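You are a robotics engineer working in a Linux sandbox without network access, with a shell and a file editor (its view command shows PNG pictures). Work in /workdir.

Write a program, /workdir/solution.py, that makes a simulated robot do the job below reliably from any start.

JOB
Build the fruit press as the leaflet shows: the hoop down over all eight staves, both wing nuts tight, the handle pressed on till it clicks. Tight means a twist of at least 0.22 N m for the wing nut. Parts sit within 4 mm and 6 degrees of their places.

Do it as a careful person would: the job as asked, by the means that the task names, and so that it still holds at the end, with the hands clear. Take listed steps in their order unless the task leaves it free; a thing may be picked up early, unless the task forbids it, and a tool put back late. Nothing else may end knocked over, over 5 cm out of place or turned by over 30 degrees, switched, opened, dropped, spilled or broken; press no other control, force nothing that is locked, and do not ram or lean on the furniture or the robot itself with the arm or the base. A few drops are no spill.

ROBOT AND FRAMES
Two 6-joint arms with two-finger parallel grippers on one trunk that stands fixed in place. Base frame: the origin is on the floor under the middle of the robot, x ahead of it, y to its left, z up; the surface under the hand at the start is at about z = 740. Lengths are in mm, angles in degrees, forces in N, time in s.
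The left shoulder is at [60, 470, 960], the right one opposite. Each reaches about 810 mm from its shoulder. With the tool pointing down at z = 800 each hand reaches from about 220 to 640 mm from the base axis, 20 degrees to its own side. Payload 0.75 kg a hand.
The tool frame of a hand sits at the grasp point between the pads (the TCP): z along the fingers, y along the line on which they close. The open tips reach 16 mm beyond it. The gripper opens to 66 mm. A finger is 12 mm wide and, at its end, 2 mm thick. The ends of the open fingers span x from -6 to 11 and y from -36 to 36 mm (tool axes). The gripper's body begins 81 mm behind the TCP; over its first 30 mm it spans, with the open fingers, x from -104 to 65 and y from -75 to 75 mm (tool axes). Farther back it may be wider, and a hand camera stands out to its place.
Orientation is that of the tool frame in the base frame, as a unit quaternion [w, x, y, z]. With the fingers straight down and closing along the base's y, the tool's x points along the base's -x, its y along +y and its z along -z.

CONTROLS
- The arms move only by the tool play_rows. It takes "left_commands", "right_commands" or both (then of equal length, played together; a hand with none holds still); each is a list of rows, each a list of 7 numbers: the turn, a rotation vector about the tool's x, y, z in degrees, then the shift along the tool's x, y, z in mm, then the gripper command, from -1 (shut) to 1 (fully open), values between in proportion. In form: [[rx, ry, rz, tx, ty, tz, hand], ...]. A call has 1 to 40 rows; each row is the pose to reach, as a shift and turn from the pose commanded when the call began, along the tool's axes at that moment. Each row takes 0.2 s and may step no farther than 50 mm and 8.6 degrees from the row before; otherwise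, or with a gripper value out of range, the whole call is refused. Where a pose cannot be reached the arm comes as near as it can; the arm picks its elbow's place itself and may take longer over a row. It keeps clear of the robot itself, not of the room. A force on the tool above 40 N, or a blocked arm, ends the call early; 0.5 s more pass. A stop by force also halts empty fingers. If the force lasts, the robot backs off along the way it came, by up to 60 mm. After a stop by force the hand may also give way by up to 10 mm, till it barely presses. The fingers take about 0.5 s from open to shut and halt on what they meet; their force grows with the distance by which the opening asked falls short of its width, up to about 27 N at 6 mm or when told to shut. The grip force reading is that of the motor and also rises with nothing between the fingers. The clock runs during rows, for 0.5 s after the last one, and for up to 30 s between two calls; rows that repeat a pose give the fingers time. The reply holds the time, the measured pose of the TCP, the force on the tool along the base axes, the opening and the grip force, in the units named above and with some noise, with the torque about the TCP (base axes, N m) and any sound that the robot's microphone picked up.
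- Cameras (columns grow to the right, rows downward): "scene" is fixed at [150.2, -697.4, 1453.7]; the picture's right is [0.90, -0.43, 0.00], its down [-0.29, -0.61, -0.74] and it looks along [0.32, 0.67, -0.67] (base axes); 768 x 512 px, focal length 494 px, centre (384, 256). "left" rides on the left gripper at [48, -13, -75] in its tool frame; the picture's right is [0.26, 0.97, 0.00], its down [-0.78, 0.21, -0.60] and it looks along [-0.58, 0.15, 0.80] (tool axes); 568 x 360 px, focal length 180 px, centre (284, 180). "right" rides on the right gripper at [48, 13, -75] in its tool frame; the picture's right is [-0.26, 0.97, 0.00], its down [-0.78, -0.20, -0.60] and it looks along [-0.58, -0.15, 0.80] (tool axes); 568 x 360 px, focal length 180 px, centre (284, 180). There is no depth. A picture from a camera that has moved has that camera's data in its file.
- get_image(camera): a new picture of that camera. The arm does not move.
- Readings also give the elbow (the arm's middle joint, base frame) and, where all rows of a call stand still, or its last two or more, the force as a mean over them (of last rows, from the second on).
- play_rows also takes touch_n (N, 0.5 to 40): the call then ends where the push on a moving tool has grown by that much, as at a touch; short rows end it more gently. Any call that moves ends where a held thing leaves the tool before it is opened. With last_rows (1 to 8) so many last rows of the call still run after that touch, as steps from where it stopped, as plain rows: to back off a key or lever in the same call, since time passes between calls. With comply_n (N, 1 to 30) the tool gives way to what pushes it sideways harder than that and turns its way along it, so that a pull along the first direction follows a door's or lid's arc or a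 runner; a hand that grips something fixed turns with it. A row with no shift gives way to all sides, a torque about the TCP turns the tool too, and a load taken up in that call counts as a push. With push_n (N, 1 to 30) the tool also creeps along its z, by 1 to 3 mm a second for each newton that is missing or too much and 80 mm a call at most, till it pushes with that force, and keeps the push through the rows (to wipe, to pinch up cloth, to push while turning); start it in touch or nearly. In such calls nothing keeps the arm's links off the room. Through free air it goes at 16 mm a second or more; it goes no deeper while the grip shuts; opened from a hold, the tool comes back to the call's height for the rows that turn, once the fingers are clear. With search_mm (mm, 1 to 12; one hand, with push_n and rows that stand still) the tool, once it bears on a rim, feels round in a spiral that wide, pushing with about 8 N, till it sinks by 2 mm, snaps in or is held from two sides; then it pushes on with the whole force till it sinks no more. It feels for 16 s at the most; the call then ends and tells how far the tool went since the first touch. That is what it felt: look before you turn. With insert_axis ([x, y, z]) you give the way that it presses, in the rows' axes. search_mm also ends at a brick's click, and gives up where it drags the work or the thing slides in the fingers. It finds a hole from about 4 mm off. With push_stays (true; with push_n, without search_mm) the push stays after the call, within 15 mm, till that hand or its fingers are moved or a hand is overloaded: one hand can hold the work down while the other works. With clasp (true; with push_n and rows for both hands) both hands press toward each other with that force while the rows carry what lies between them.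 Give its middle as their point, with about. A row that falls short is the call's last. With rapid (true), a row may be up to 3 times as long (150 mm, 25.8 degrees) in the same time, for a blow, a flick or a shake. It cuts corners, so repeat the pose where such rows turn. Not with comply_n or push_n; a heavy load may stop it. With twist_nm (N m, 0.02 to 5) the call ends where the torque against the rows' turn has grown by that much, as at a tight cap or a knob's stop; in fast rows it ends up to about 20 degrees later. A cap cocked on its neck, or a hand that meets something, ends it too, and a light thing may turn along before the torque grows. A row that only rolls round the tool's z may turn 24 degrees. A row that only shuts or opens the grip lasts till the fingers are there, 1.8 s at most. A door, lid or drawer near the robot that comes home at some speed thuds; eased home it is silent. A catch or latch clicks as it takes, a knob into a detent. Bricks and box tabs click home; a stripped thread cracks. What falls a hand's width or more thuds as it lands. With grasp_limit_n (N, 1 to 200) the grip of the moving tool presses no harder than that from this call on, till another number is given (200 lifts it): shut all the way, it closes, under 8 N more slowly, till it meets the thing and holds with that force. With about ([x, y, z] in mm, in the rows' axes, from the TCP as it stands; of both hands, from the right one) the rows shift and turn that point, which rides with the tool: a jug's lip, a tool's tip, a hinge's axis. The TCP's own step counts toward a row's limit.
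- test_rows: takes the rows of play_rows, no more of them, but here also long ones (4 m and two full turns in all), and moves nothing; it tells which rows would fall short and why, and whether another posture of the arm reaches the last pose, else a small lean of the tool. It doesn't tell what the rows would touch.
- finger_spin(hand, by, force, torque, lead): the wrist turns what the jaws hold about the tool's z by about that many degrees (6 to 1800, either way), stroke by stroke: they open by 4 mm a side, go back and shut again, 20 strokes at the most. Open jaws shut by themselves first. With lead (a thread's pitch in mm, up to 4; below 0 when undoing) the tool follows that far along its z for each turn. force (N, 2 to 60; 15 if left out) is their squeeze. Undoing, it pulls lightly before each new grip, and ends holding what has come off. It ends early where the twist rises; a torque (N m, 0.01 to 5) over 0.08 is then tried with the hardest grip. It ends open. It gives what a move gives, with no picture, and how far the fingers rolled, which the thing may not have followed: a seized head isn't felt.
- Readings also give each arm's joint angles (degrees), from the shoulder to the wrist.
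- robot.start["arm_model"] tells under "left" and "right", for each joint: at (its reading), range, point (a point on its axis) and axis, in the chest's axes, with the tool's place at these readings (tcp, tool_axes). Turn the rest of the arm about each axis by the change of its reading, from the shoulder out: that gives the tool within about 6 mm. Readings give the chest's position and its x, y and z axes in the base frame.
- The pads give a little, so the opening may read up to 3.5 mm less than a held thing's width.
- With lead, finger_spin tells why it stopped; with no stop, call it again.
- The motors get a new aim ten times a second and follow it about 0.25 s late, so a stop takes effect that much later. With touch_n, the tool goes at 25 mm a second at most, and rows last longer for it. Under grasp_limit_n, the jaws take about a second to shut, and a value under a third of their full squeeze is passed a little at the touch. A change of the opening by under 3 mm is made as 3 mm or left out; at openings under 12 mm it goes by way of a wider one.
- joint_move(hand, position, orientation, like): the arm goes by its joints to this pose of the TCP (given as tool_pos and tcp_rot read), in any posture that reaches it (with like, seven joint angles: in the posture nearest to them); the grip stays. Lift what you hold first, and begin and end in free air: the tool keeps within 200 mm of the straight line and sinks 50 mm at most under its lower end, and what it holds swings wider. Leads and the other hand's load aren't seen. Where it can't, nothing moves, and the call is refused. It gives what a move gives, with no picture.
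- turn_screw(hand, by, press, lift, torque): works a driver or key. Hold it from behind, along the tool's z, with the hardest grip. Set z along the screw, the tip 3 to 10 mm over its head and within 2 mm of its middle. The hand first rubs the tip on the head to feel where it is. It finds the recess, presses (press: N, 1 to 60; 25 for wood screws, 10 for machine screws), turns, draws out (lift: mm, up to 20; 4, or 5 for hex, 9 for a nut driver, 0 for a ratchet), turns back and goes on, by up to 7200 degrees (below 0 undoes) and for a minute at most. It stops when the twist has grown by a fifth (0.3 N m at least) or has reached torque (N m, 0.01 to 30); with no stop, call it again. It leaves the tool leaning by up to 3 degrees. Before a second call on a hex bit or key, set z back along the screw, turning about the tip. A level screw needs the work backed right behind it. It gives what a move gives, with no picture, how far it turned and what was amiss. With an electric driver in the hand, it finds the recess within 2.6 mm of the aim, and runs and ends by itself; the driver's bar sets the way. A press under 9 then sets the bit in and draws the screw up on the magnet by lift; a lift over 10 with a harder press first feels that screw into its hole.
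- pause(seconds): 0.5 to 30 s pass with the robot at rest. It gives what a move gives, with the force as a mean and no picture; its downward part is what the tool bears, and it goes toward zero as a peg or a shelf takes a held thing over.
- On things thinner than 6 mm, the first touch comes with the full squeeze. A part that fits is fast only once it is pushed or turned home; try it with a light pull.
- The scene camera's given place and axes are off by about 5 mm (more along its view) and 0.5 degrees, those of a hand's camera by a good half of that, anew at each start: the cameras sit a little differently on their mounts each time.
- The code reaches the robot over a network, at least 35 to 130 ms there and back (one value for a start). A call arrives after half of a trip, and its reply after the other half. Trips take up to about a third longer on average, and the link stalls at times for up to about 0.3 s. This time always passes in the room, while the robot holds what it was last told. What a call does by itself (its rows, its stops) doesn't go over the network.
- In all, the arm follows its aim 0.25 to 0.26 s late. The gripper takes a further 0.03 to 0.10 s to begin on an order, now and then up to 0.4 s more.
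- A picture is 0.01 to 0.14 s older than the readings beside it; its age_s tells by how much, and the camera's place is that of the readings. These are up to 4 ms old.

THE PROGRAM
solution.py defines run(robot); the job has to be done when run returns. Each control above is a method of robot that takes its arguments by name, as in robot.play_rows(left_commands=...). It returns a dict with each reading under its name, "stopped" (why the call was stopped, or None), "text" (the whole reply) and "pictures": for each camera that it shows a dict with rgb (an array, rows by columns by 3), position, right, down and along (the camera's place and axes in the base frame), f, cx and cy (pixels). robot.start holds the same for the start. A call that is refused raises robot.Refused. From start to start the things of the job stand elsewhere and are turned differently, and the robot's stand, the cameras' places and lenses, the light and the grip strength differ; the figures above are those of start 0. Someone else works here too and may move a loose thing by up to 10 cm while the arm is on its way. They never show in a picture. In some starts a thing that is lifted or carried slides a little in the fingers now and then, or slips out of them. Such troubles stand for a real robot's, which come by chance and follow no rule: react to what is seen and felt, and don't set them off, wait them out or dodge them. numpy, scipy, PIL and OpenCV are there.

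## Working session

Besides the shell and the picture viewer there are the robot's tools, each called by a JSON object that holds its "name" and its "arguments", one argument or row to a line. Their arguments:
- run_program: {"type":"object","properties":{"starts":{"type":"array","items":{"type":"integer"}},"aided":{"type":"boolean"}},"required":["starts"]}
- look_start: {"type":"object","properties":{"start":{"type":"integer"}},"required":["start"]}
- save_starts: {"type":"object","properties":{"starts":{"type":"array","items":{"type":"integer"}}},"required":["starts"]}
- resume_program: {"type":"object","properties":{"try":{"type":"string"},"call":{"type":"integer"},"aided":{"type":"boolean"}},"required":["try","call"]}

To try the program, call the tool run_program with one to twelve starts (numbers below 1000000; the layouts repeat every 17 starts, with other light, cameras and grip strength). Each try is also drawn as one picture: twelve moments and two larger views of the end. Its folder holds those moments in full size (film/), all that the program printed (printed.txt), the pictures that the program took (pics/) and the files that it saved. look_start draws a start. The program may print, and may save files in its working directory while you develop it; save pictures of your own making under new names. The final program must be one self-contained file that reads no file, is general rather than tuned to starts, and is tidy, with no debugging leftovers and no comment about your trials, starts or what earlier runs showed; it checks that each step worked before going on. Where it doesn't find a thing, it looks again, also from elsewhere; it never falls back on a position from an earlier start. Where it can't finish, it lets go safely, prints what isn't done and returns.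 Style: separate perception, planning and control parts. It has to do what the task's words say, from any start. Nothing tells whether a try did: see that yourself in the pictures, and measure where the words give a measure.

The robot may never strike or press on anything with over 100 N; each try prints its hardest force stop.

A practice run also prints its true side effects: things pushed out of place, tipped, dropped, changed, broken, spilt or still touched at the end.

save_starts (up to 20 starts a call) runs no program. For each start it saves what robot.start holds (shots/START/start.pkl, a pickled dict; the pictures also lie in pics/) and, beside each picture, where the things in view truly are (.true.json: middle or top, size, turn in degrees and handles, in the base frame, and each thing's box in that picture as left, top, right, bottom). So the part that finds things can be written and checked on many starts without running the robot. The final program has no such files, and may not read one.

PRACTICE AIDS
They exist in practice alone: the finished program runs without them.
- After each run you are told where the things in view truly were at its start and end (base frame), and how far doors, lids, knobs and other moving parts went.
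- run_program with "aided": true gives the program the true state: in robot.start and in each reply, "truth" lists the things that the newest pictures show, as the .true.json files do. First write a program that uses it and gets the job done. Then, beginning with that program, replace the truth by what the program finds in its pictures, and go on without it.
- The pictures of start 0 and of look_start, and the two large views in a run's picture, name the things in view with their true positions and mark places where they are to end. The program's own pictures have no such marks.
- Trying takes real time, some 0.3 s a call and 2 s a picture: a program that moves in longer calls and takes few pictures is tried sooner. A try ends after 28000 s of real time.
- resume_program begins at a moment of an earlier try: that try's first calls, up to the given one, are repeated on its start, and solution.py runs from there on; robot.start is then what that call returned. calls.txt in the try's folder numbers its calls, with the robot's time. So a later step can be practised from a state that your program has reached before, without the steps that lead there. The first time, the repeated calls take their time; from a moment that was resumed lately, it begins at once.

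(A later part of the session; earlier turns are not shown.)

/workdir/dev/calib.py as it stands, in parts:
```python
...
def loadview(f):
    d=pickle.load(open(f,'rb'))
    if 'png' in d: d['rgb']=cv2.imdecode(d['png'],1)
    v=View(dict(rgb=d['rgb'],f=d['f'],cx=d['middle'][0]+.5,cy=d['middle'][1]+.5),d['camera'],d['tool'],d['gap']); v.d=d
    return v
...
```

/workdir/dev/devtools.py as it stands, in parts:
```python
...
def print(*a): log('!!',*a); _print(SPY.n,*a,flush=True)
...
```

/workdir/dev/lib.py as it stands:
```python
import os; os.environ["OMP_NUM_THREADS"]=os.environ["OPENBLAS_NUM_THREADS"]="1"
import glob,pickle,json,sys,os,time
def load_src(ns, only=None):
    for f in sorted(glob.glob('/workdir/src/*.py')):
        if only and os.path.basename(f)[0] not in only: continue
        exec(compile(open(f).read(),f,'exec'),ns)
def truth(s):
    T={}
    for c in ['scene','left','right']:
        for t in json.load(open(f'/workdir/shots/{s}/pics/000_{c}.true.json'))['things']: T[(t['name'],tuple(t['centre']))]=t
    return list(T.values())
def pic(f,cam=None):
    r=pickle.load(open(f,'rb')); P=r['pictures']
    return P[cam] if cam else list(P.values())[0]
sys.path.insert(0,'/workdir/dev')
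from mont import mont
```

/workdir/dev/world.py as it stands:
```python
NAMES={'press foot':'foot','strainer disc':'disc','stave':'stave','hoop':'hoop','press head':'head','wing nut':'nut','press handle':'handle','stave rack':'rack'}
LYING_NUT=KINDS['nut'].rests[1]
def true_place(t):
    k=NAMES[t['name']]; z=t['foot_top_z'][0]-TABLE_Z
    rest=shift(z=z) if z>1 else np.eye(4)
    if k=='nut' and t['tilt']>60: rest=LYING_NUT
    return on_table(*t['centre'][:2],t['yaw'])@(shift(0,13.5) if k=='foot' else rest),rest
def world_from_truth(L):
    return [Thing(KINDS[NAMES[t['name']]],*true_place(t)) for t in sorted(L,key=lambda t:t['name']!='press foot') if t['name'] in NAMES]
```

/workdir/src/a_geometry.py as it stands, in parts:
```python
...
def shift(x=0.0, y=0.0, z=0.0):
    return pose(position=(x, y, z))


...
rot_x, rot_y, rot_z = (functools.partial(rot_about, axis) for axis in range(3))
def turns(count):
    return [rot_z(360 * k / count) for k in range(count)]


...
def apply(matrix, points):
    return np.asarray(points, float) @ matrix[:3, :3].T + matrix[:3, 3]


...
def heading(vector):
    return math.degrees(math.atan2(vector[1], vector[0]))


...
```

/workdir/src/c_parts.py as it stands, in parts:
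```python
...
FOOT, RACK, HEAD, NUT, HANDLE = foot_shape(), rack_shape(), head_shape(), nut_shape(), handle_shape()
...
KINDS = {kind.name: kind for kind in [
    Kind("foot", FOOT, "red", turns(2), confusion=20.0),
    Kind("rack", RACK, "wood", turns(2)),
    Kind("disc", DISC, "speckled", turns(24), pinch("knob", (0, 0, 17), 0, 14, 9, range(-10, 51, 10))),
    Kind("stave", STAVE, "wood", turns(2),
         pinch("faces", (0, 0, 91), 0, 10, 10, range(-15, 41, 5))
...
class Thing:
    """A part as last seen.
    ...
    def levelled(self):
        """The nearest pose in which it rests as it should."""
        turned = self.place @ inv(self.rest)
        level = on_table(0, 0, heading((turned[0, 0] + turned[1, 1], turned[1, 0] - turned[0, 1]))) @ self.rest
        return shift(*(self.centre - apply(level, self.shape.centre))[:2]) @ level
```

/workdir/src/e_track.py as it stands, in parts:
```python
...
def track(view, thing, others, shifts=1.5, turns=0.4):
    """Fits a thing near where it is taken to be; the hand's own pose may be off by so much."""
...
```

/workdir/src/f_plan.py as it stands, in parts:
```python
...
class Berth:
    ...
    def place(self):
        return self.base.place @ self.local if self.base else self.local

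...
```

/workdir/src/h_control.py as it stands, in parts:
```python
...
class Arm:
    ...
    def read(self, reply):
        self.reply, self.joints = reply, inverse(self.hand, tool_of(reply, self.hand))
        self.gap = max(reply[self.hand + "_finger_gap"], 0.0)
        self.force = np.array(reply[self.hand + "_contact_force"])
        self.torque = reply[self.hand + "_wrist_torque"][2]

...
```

View /workdir/v/b.png

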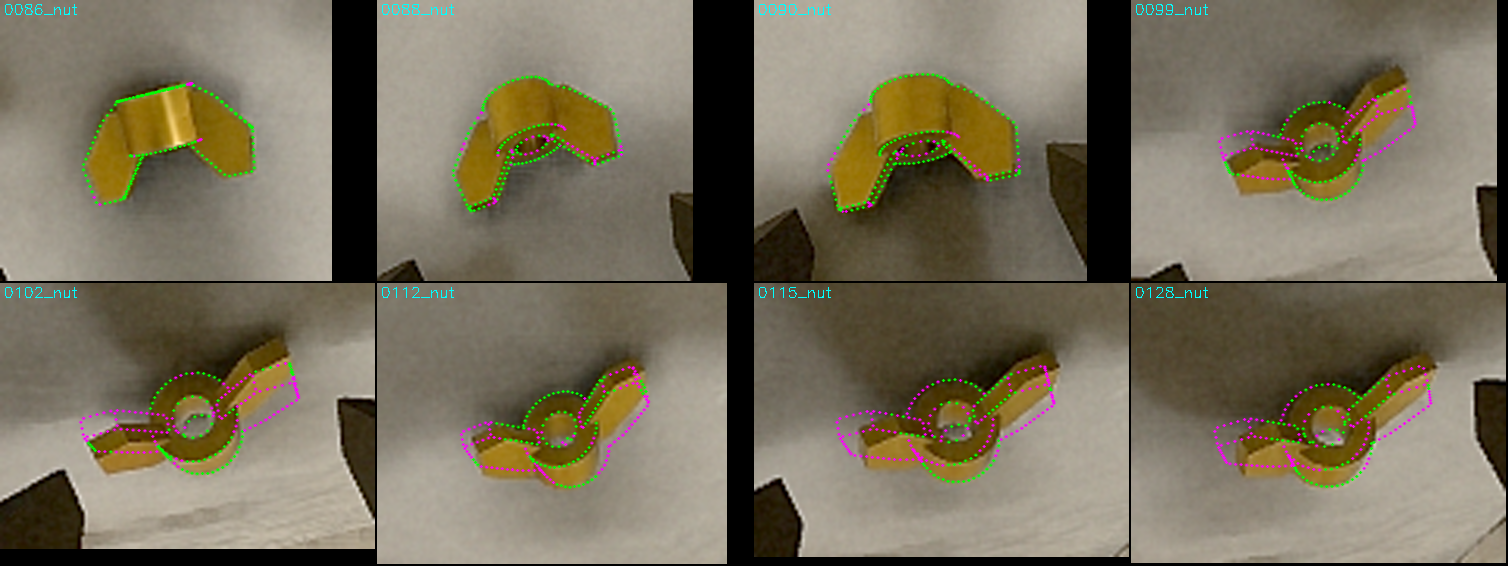

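View /workdir/v/a.png

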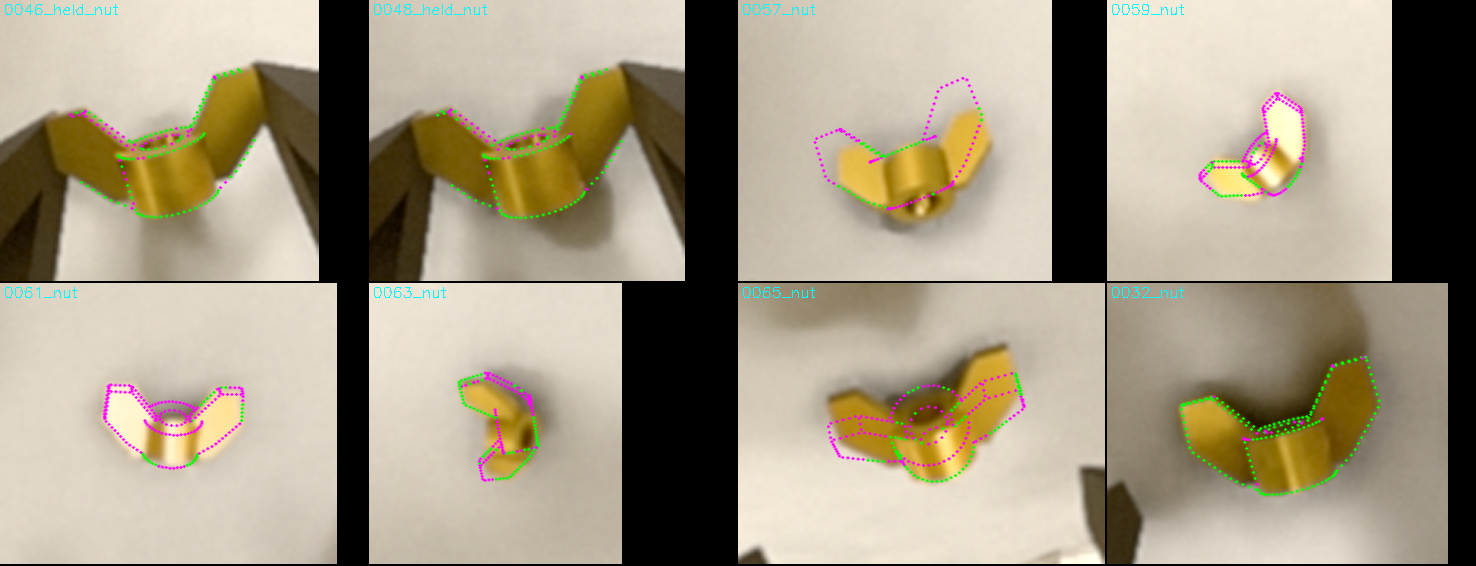

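```bash
cd /workdir; cat runs/034_start*/log.txt | grep -E " (track|held) " | awk '{k=$2" "$3; v[k]=v[k]" "$4} END{for(k in v) print k":"v[k]}' | python3 -c "
import sys,numpy as np
for l in sys.stdin:
    k,v=l.split(':'); v=np.array(v.split(),float); print(k,len(v),np.percentile(v,[0,5,10,25,50,75,100]).round(2))
"; grep -E "track (stave|rack)" runs/034_start3/log.txt | cut -c1-100 | head -50
cd dev; cat > t_rest.py <<'E'
exec(open('calib.py').read())
def resting(shape,R):
    return shift(*-apply(R,shape.centre)[:2],-apply(R,shape.vertices)[:,2].min())@R
R=[resting(NUT,r) for r in (rot_x(90),rot_x(90)@rot_z(20.5),rot_x(90)@rot_z(-20.5),rot_x(126.5))]
for f in [f for p in ('6/003*','6/0058*','6/006*','6/008*','6/009*','6/0102*','6/0112*','6/0115*','0/003*','0/005*','0/006*') for f in sorted(glob.glob(f'/workdir/runs/034_start{p}_nut.view'))]:
    v=loadview(f); D=v.d; out=[]
    for r in R:
        r=max((r@s for s in turns(2)),key=lambda r:r[2,:3]@D['prior'][2,:3])
        t=Thing(KINDS['nut'],D['prior'],r,4.); t.place=t.levelled()
        F=track(v,t,(),2.5,1.0); out.append('%.2f z%+.1f y%4.0f'%(F.support,F.place[2,3]-t.place[2,3],heading(F.place[:2,0])))
    print(f[-22:],' | '.join(out))
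E
python3 t_rest.py
```

```text
track head 8 [0.7  0.7  0.71 0.72 0.75 0.76 0.76]
held stave 27 [0.54 0.58 0.61 0.66 0.73 0.78 0.82]
track stave 27 [0.67 0.68 0.69 0.7  0.74 0.78 0.82]
track disc 29 [0.65 0.69 0.72 0.73 0.75 0.79 0.83]
held nut 16 [0.62 0.62 0.63 0.65 0.7  0.71 0.74]
track rack 16 [0.4  0.5  0.55 0.6  0.66 0.71 0.75]
held hoop 3 [0.67 0.67 0.67 0.68 0.68 0.69 0.7 ]
held disc 7 [0.71 0.72 0.73 0.74 0.74 0.78 0.79]
track nut 46 [0.27 0.33 0.34 0.4  0.57 0.74 0.83]
held head 43 [0.4  0.49 0.6  0.62 0.64 0.68 0.71]
track hoop 3 [0.57 0.57 0.58 0.59 0.61 0.68 0.75]
track foot 159 [0.4  0.48 0.52 0.62 0.67 0.7  0.77]
263 track rack 0.75 222 moved [-1.4  0.8  0.4] [ 0.   0.  -0.2]
263 track stave 0.82 91 moved [-0.1  0.3 -0.9] [-0.1 -0.2 -1. ]
265 track rack 0.72 171 moved [-0.   0.1 -0.1] [0.  0.2 0.1]
265 track stave 0.81 107 moved [-0.2 -0.1 -0.1] [-0.1 -0.3  0.5]
291 track stave 0.8 79 moved [-0.2  0.5 -0.9] [-0.8 -0.2 -0.1]
293 track rack 0.62 407 moved [-1.9  0.4 -0. ] [-0.2 -0.3 -0.5]
293 track stave 0.77 110 moved [ 0.  -1.9 -0.3] [-0.2  0.1  0.5]
295 track rack 0.64 384 moved [-0.1 -0.1 -0.2] [-0.  0. -0.]
295 track stave 0.71 130 moved [-0.   0.1 -0.1] [0.2 0.1 0. ]
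317 track stave 0.72 87 moved [-0.4  0.9 -0.9] [ 0.1 -0.1  0.2]
319 track rack 0.66 533 moved [ 1.9 -1.4 -0.6] [0.1 0.1 0. ]
319 track stave 0.7 94 moved [ 0.3 -0.6 -1.6] [-0.2 -0.5 -0.4]
322 track rack 0.64 547 moved [0.1 0.  0.6] [ 0.1 -0.1  0. ]
322 track stave 0.71 100 moved [-0.2  1.1  0.8] [0.1 0.4 0. ]
348 track stave 0.68 77 moved [-0.8  0.5 -0.9] [ 1.6  0.2 -0.3]
350 track rack 0.68 514 moved [-0.   1.5 -0.9] [-0.1  0.1 -0. ]
350 track stave 0.74 69 moved [-0.7  0.2 -0.8] [ 0.2 -0.1  0. ]
352 track rack 0.67 477 moved [-0.3 -0.2  0.4] [-0.4  0.1  0. ]
352 track stave 0.78 69 moved [ 0.2 -0.4  0.6] [ 0.1 -0.2  0.1]
376 track stave 0.81 57 moved [ 0.1 -0.5 -0.8] [-0.3  0.1 -0.2]
378 track rack 0.71 691 moved [-1.3 -0.2  0.3] [ 0.6 -0.3 -0. ]
378 track stave 0.69 77 moved [ 0.2 -0.1 -0.8] [ 0.1  0.4 -0.5]
381 track rack 0.7 714 moved [-0.1  0.1  0.1] [0.2 0.2 0. ]
381 track stave 0.74 96 moved [-0.4  0.1  0.6] [-0.2 -0.3  0.5]
405 track stave 0.69 60 moved [ 0.2 -0.6 -0.6] [ 0.   0.  -0.9]
408 track stave 0.73 71 moved [-0.7 -0.2 -0.4] [-0.2  0.2  0.2]
411 track stave 0.74 88 moved [ 0.2  0.  -0.3] [ 0.1 -0.1 -0.6]
438 track stave 0.8 65 moved [-0.5 -1.4 -1.3] [-0.4  0.4  0.6]
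441 track rack 0.73 690 moved [ 1.4 -1.7  0.8] [-0.5 -0.   0. ]
441 track stave 0.71 93 moved [ 0.2  0.3 -1.2] [ 0.  -0.2  0.2]
443 track rack 0.71 612 moved [ 0.2 -0.  -0.3] [-0.  -0.1  0.1]
443 track stave 0.7 119 moved [ 0.2 -1.5  0. ] [-0.3  0.1 -0.7]
466 track stave 0.78 77 moved [-1.5  0.5  0.4] [-0.1  0.1  0.1]
468 track rack 0.4 628 moved [ 0.4  4.4 -8.8] [ 1.  -1.   0.1]
468 track stave 0.7 90 moved [-1.7  1.1 -0.8] [ 0.5  0.1 -0. ]
470 track rack 0.54 629 moved [-2.3  1.4 -0.5] [ 0.2  0.3 -0.1]
470 track stave 0.74 97 moved [ 1.6 -1.7 -0. ] [-0.5 -0.3  0.2]
494 track stave 0.76 71 moved [-0.7  0.1 -0.6] [-0.5 -0.1  0.4]
496 track rack 0.55 729 moved [0.5 0.2 0. ] [-0.1 -0.2  0.1]
496 track stave 0.67 79 moved [-0.3 -0.  -0.7] [0.2 0.1 0.1]
498 track rack 0.55 752 moved [-0.1 -0.4 -0.1] [ 0.  -0.2 -0.2]
498 track stave 0.72 93 moved [ 0.   0.1 -0.3] [0.1 0.2 0.1]
520 track stave 0.74 61 moved [ 0.1 -0.7 -0.5] [-0.1  0.  -0.6]
4_start6/0031_nut.view 0.68 z-1.8 y  84 | 0.54 z-1.1 y  83 | 0.65 z-0.4 y  87 | 0.47 z+1.5 y  84
4_start6/0033_nut.view 0.68 z-1.2 y  84 | 0.51 z-0.4 y  82 | 0.61 z+0.1 y  88 | 0.50 z+2.2 y  85
4_start6/0058_nut.view 0.72 z-6.8 y -59 | 0.72 z-2.3 y -60 | 0.69 z-6.1 y -57 | 0.53 z-4.3 y -59
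4_start6/0061_nut.view 0.84 z-2.8 y -80 | 0.71 z-1.5 y -79 | 0.77 z-1.7 y -81 | 0.43 z+0.1 y -81
4_start6/0064_nut.view 0.76 z-1.9 y -80 | 0.56 z-1.8 y -77 | 0.68 z-3.0 y -82 | 0.33 z+1.4 y -82
4_start6/0086_nut.view 0.78 z-4.7 y  73 | 0.73 z-0.9 y  75 | 0.70 z-3.6 y  69 | 0.39 z-0.7 y  72
4_start6/0088_nut.view 0.66 z-3.9 y  79 | 0.71 z-0.4 y  73 | 0.48 z-1.6 y  86 | 0.53 z-0.8 y  81
4_start6/0090_nut.view 0.66 z-4.8 y  78 | 0.70 z-0.6 y  74 | 0.51 z-1.9 y  85 | 0.50 z-3.7 y  79
4_start6/0099_nut.view 0.42 z-0.5 y -88 | 0.76 z-0.1 y-109 | 0.34 z-0.6 y -96 | 0.30 z-2.5 y-107
4_start6/0102_nut.view 0.39 z-0.3 y -86 | 0.72 z+0.0 y-108 | 0.33 z-0.5 y-106 | 0.33 z-7.2 y-122
4_start6/0112_nut.view 0.43 z+0.4 y -92 | 0.72 z+0.3 y-110 | 0.30 z+0.7 y -78 | 0.30 z-0.9 y-104
4_start6/0115_nut.view 0.36 z-0.7 y -89 | 0.71 z+0.0 y-108 | 0.31 z+3.0 y -62 | 0.26 z-0.0 y-106
4_start0/0030_nut.view 0.76 z-1.8 y 119 | 0.71 z-0.1 y 119 | 0.62 z+1.2 y 120 | 0.48 z+1.5 y 120
4_start0/0032_nut.view 0.76 z-0.3 y 119 | 0.70 z+0.7 y 118 | 0.56 z+0.5 y 120 | 0.51 z+2.3 y 120
4_start0/0057_nut.view 0.45 z-6.7 y -52 | 0.46 z-5.4 y -53 | 0.40 z-2.9 y -52 | 0.67 z-4.1 y -53
4_start0/0059_nut.view 0.38 z-1.3 y -52 | 0.33 z-2.1 y -54 | 0.27 z-1.0 y -52 | 0.53 z-1.5 y -50
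4_start0/0061_nut.view 0.30 z-2.4 y -51 | 0.21 z-1.5 y -58 | 0.29 z-2.1 y -42 | 0.49 z-1.1 y -52
4_start0/0063_nut.view 0.44 z-1.4 y -55 | 0.50 z-0.2 y -67 | 0.35 z+0.6 y -58 | 0.60 z-1.8 y -53
4_start0/0065_nut.view 0.30 z-1.5 y -56 | 0.23 z-1.6 y -59 | 0.25 z-0.9 y -50 | 0.68 z-3.1 y -53
```

```bash
cd /workdir/dev; cat > /tmp/t.py <<'E'
exec(open('calib.py').read()); exec(open('world.py').read())
seen=set()
for s in range(17):
  for t in truth(s):
    if t['name'] in NAMES and (t['name'] not in seen or s<2 and t['name']=='wing nut'):
        seen.add(t['name']); print({k:v for k,v in t.items() if k not in('box',)}, np.ptp(KINDS[NAMES[t['name']]].shape.vertices,axis=0))
E
python3 /tmp/t.py; cat c_nut.py; grep -v '#' ../runs/034_start3/log.txt | awk '$1>=58 && $1<=84' | cut -c1-140
```

```text
from calib import *
exec(open('world.py').read())
def scaled(s,sz=None):
    wing = prism([(8.7, 0.1), (13.6, 3.7), (20.9, 12.2), (19.8, 21.8), (13.1, 21.7), (5.2, 11.9)], -1.8, 1.8)
    B=[("brass", ring([(4.2, 0), (9, 0), (9, 12.1), (4.2, 12.1)], 16))]+[("brass", placed(rot_z(a) @ rot_x(90), wing)) for a in (0, 180)]
    return Shape([(c,(v*s,f)) for c,(v,f) in B],1.5)
F=sorted(glob.glob('../runs/031*/*_nut.view'))+sorted(glob.glob('../runs/031*/*_turn.view'))+sorted(glob.glob('../runs/027*/*_turn.view'))[:9]
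P=None
D=[]
for f in F:
    v=loadview(f)
    if 'held' in f or v.tool[2,3]<930 or v.tool[2,3]>975: continue
    D.append((f,v))
for s in (1,1.02,1.04):
    S=scaled(s); R=[]
    for f,v in D:
        left=v.tool[1,3]>0; p=shift(*((365,78) if left else (348,-122)),v.tool[2,3]-22)
        fit=best_fit(v,S,p,spread(p,(4,4,5),(1,1,200)),(),[p@rot_z(a) for a in range(0,180,20)],(7,4.5,2.8,1.6,.9),.6)
        if fit.support>.45: R.append((left,*fit.place[:3,3],*unit((v.camera[:3,3]-v.tool[:3,3])[:2]),fit.support))
    R=np.array(R)
    for left in (0,1):
        r=R[R[:,0]==left]; A=np.r_[np.c_[np.ones(len(r)),np.zeros(len(r)),r[:,4],-r[:,5]],np.c_[np.zeros(len(r)),np.ones(len(r)),r[:,5],r[:,4]]]
        x=np.linalg.lstsq(A,np.r_[r[:,1],r[:,2]],rcond=None)[0]; print(s,left,len(r),'centre, toward camera, sideways',x,'minz',r[:,3].min().round(1),'sup',r[:,6].mean().round(2),np.ptp(np.degrees(np.arctan2(r[:,5],r[:,4]))).round())
58 track nut 0.62 67 moved [ 0.2 -1.5 -4.6] [1.9 0.8 0.8]
58 == LEFT nut [545.2 373.5 744.6] 45 [([543.0, 370.0, 749.0], -136.0, 90)] foot [([456.0, -8.0, 845.0], -86.0, 0)]
58 checkpoint
58 == GRASP nut left tips 45 0.0 cost 8.26 open 48 [545.2 373.5 744.6]
60 track nut 0.58 94 moved [1.5 1.4 1.4] [-1.7 -0.7 -2.4]
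61   step to [534.7 388.  760.2] miss [-1.3  3.8  0.2] F [-4.9 -0.7  3.1] gap 47.5
62   step to [534.7 388.  760.2] miss [0.4 1.6 0. ] F [-3.4 -0.1  2.1] gap 47.5
63 track nut 0.53 120 moved [-0.3 -0.2 -0.1] [ 0.  -0.  -1.5]
64   step to [541.7 380.2 749.5] miss [0.  0.9 0.5] F [-4.3 -0.3  2.2] gap 47.5
65   step to [546.3 374.8 742.4] miss [-0.7  0.3  1.5] F [-7.1  1.6  5.7] gap 47.3
67   grip 0 39.8
68   step to [553.8 366.2 753.9] miss [1.3 0.1 0.8] F [ 4.  -0.4 -4.8] gap 39.8
69   step to [553.8 366.2 763.9] miss [ 0.9  0.  -0.1] F [ 3.5  0.1 -4.7] gap 39.8
70   step to [553.8 366.2 775.9] miss [-0.3  0.1 -0.1] F [ 5.4  0.  -4.7] gap 39.8
70 == LEAVE None cost 3.87 open 65 [395. 360. 740.]
73 held nut 0.62 104 [-0.1  0.7  5.   1.4 -0.1  1.1]
74   step to [395. 360. 748.] miss [-1.1 -1.4  0.5] F [-5.3  1.2  1.9] gap 39.8
75   step to [395. 360. 748.] miss [-0.9 -0.7  0.4] F [-5.3  1.1  2.4] gap 39.8
76 held nut 0.62 105 [-0.1  0.9  4.9  1.6  0.5  0.7]
77   step to [395. 360. 744.] miss [ 0.5 -0.3  0. ] F [-6.3  0.5  1.9] gap 39.8
78   step to [395. 360. 742.] miss [ 0.2 -0.1  0.4] F [-5.2  0.1  2.2] gap 39.8
79   step to [395. 360. 740.] miss [ 0.1 -0.2 -0.2] F [-5.4  0.4  1.4] gap 39.8
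81   grip 65 64.8
82   step to [410.1 366.1 769.8] miss [-0.4  0.1 -2.3] F [-1.5 -0.1 -1.8] gap 64.8
83   step to [432.2 373.9 793. ] miss [ 0.5 -1.5  1.3] F [-6.6  0.3  1.5] gap 64.8
84 track nut 0.7 97 moved [-1.1 -0.4 -4.5] [ -0.1  -0.8 -11. ]
84 == LEFT nut [393.9 359.6 746.8] 96 [([394.0, 359.0, 751.0], -86.0, 0)] foot [([456.0, -8.0, 845.0], -86.0, 0)]
84 checkpoint
84 == GRASP nut right tips -40 0.0 cost 2.56 open 65 [ 467.3 -227.8  749.2]Traceback (most recent call last):
  File "/tmp/t.py", line 1, in <module>
    exec(open('calib.py').read()); exec(open('world.py').read())
    ~~~~^^^^^^^^^^^^^^^^^^^^^^^^^
  File "<string>", line 1, in <module>
ModuleNotFoundError: No module named 'lib'
```

```bash
cd /workdir/dev; cp /tmp/t.py t_size.py; python3 t_size.py
```

```text
{'name': 'press foot', 'centre': [540.0, -41.0, 845.0], 'size': [228.0, 197.0, 211.0], 'yaw': 98.0, 'tilt': 0, 'foot_top_z': [740.0, 951.0]} [228.  225.2 211. ]
{'name': 'strainer disc', 'centre': [303.0, -124.0, 753.0], 'size': [89.0, 89.0, 26.0], 'yaw': -71.0, 'tilt': 0, 'foot_top_z': [740.0, 766.0]} [89. 89. 26.]
{'name': 'stave', 'centre': [486.0, 291.0, 802.0], 'size': [34.0, 10.0, 100.0], 'yaw': -103.0, 'tilt': 0, 'foot_top_z': [752.0, 852.0]} [ 34.  10. 100.]
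{'name': 'hoop', 'centre': [345.0, -319.0, 749.0], 'size': [139.0, 139.0, 18.0], 'yaw': 178.0, 'tilt': 0, 'foot_top_z': [740.0, 758.0]} [139. 139.  18.]
{'name': 'press head', 'centre': [570.0, -291.0, 800.0], 'size': [232.0, 92.0, 121.0], 'yaw': 32.0, 'tilt': 0, 'foot_top_z': [740.0, 861.0]} [232.  92. 121.]
{'name': 'wing nut', 'centre': [324.0, -25.0, 749.0], 'size': [42.0, 18.0, 22.0], 'yaw': 119.0, 'tilt': 90, 'foot_top_z': [740.0, 758.0]} [43.4 18.8 22.7]
{'name': 'wing nut', 'centre': [561.0, 119.0, 749.0], 'size': [42.0, 18.0, 22.0], 'yaw': -157.0, 'tilt': 90, 'foot_top_z': [740.0, 758.0]} [43.4 18.8 22.7]
{'name': 'press handle', 'centre': [329.0, 181.0, 751.0], 'size': [26.0, 110.0, 23.0], 'yaw': 97.0, 'tilt': 0, 'foot_top_z': [740.0, 763.0]} [ 25.8 110.   23. ]
{'name': 'stave rack', 'centre': [551.0, 240.0, 753.0], 'size': [130.0, 190.0, 26.0], 'yaw': -103.0, 'tilt': 0, 'foot_top_z': [740.0, 766.0]} [129.4 189.4  26. ]
{'name': 'wing nut', 'centre': [287.0, -131.0, 749.0], 'size': [42.0, 18.0, 22.0], 'yaw': 90.0, 'tilt': 90, 'foot_top_z': [740.0, 758.0]} [43.4 18.8 22.7]
{'name': 'wing nut', 'centre': [387.0, -182.0, 749.0], 'size': [42.0, 18.0, 22.0], 'yaw': 74.0, 'tilt': 90, 'foot_top_z': [740.0, 758.0]} [43.4 18.8 22.7]
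```

```bash
cd /workdir/dev; time python3 c_nut.py; cat e9.py
```

```text
1 0 19 centre, toward camera, sideways [ 345.43 -120.65    3.48    0.84] minz 942.9 sup 0.59 138.0
1 1 9 centre, toward camera, sideways [354.88  69.49 -14.46  -0.37] minz 942.7 sup 0.51 2.0
1.02 0 19 centre, toward camera, sideways [ 345.39 -120.65    2.59    0.86] minz 940.9 sup 0.59 138.0
1.02 1 10 centre, toward camera, sideways [365.29  79.05  -1.28   0.85] minz 940.8 sup 0.51 237.0
1.04 0 19 centre, toward camera, sideways [ 345.42 -120.74    1.59    0.89] minz 937.8 sup 0.59 186.0
1.04 1 10 centre, toward camera, sideways [365.3   79.06  -2.13   0.84] minz 939.0 sup 0.51 236.0
def rd(arm): 
    r=arm.reply; return 'z',apply(arm.tool,(0,0,16)),'F',arm.force,'T',np.array(r[arm.hand+'_wrist_torque'])*100,'gap',arm.gap,'q6',arm.joints[5],'aim6',arm.aim[5]
def roll(arm,to,step,**k):
    s=SENSE[arm.hand]; to=s*to
    n=int(np.ceil(abs(to-arm.aim[5])/step))
    if n: arm.play([np.r_[arm.aim[:5],q] for q in np.linspace(arm.aim[5],to,n+1)[1:]],**k); arm.wanted=np.r_[arm.wanted[:5],to]
def see_nut(v,t,others):
    f=best_fit(v,NUT,t.place,spread(t.place,(3,3,2),(1,1,200),shift(*t.centre)),others,[t.place@rot_z(a) for a in (0,30,-30,60,-60,90)],(7,4.5,2.8,1.6,.9),.7)
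    keep(v,f'{SPY.n:04d}_nut',kind='nut',place=f.place,others=[],truth=SPY.truth); t.place=f.place; log('nut',f.support,f.place[:3,3],heading(f.place[:2,0]),tr('nut',t.centre))
def screw(H,arm,t,bar):
    s=SENSE[arm.hand]
    def axis():
        R=swing(arm.tool[:3,2],-UP)@pose(arm.tool[:3,:3]); return shift(*t.place[:3,3]+(0,0,6.5+16))@R
    for i in range(16):
        arm.grip(66); roll(arm,-75,22); see_nut(arm.look(),t,[])
        off=wrap(heading((inv(arm.tool)@t.place)[:2,0]),180); log('off',off)
        if abs(off)>30: roll(arm,s*arm.aim[5]+off,22)
        arm.settle(axis(),(0,0,16),across=2,upward=2,tries=6); arm.grip(23); log('shut',*rd(arm))
        try: roll(arm,150,7,twist_nm=.12); log(*rd(arm))
        except Stopped as e: say(i,e,*rd(arm)); break
    for i in range(30):
        if s*arm.aim[5]>160: break
        try: roll(arm,s*arm.aim[5]+4,2)
        except Stopped as e: say(e)
        v=arm.look(); keep(v,f'{SPY.n:04d}_turn'); say(i,*rd(arm),tr('nut',arm.tool[:3,3])[0][1])
        if arm.reply[arm.hand+'_wrist_torque'][2]>.6: break
    roll(arm,s*arm.aim[5]-15,3); v=arm.look(); say(i,*rd(arm),tr('nut',arm.tool[:3,3])[0][1])
    arm.grip(66); arm.step(shift(z=40)@arm.tool)
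def run(robot):
    robot=Spy(robot); H=Hands(robot); at=restore(H,robot)
    foot=H.things[0]
    g=Grasp("tips",(0,0,15),90,41,5,0,0)
    if at=='head':
      for k,h in enumerate(('right','left')):
        t=sorted(H.of_kind('nut'),key=lambda t:t.centre[1])[k]
        post=sorted((POST_X,-POST_X),key=lambda x:apply(foot.place,(x,0,0))[1])[k]
        goals=[(foot.place@shift(post,0,POST_TOP-5)@rot_z(a),0) for a in range(0,360,20)]
        goals=[(p,c) for p,c in goals if -110<SENSE[h]*inverse(h,p@g.tool)[5]<-60]
        p=plan_transfer(t,goals,H.others(t),30,hands=[h],grasps=[g]); say(p.cost,inverse(h,p.leave.tool))
        H.take(t,p.take); arm=H.arms[h]; local=inv(foot.place)@p.leave.place
        goal=lambda: foot.place@local
        H.travel(arm,shift(z=30)@goal()@inv(arm.held)); H.sight(arm,foot)
        arm.settle(shift(z=14)@goal()@inv(arm.held),apply(arm.held,(0,0,0)),across=1.5,upward=3,tries=4); H.sight(arm,foot)
        arm.settle(shift(z=9)@goal()@inv(arm.held),apply(arm.held,(0,0,0)),across=.8,upward=2.5,tries=4)
        say(H.lower(arm,goal(),9,2,(0,0,0))); H.sight(arm,foot); say(*rd(arm),tr('nut'))
        roll(arm,SENSE[h]*arm.aim[5]+180,12); say(*rd(arm)); t.place=arm.tool@arm.held; arm.load=None; t.seat=foot
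        screw(H,arm,t,foot.place[2,3]+198.6)
        checkpoint(H,'nut'+h)
real	0m16.138s
user	0m15.159s
sys	0m0.611s
```

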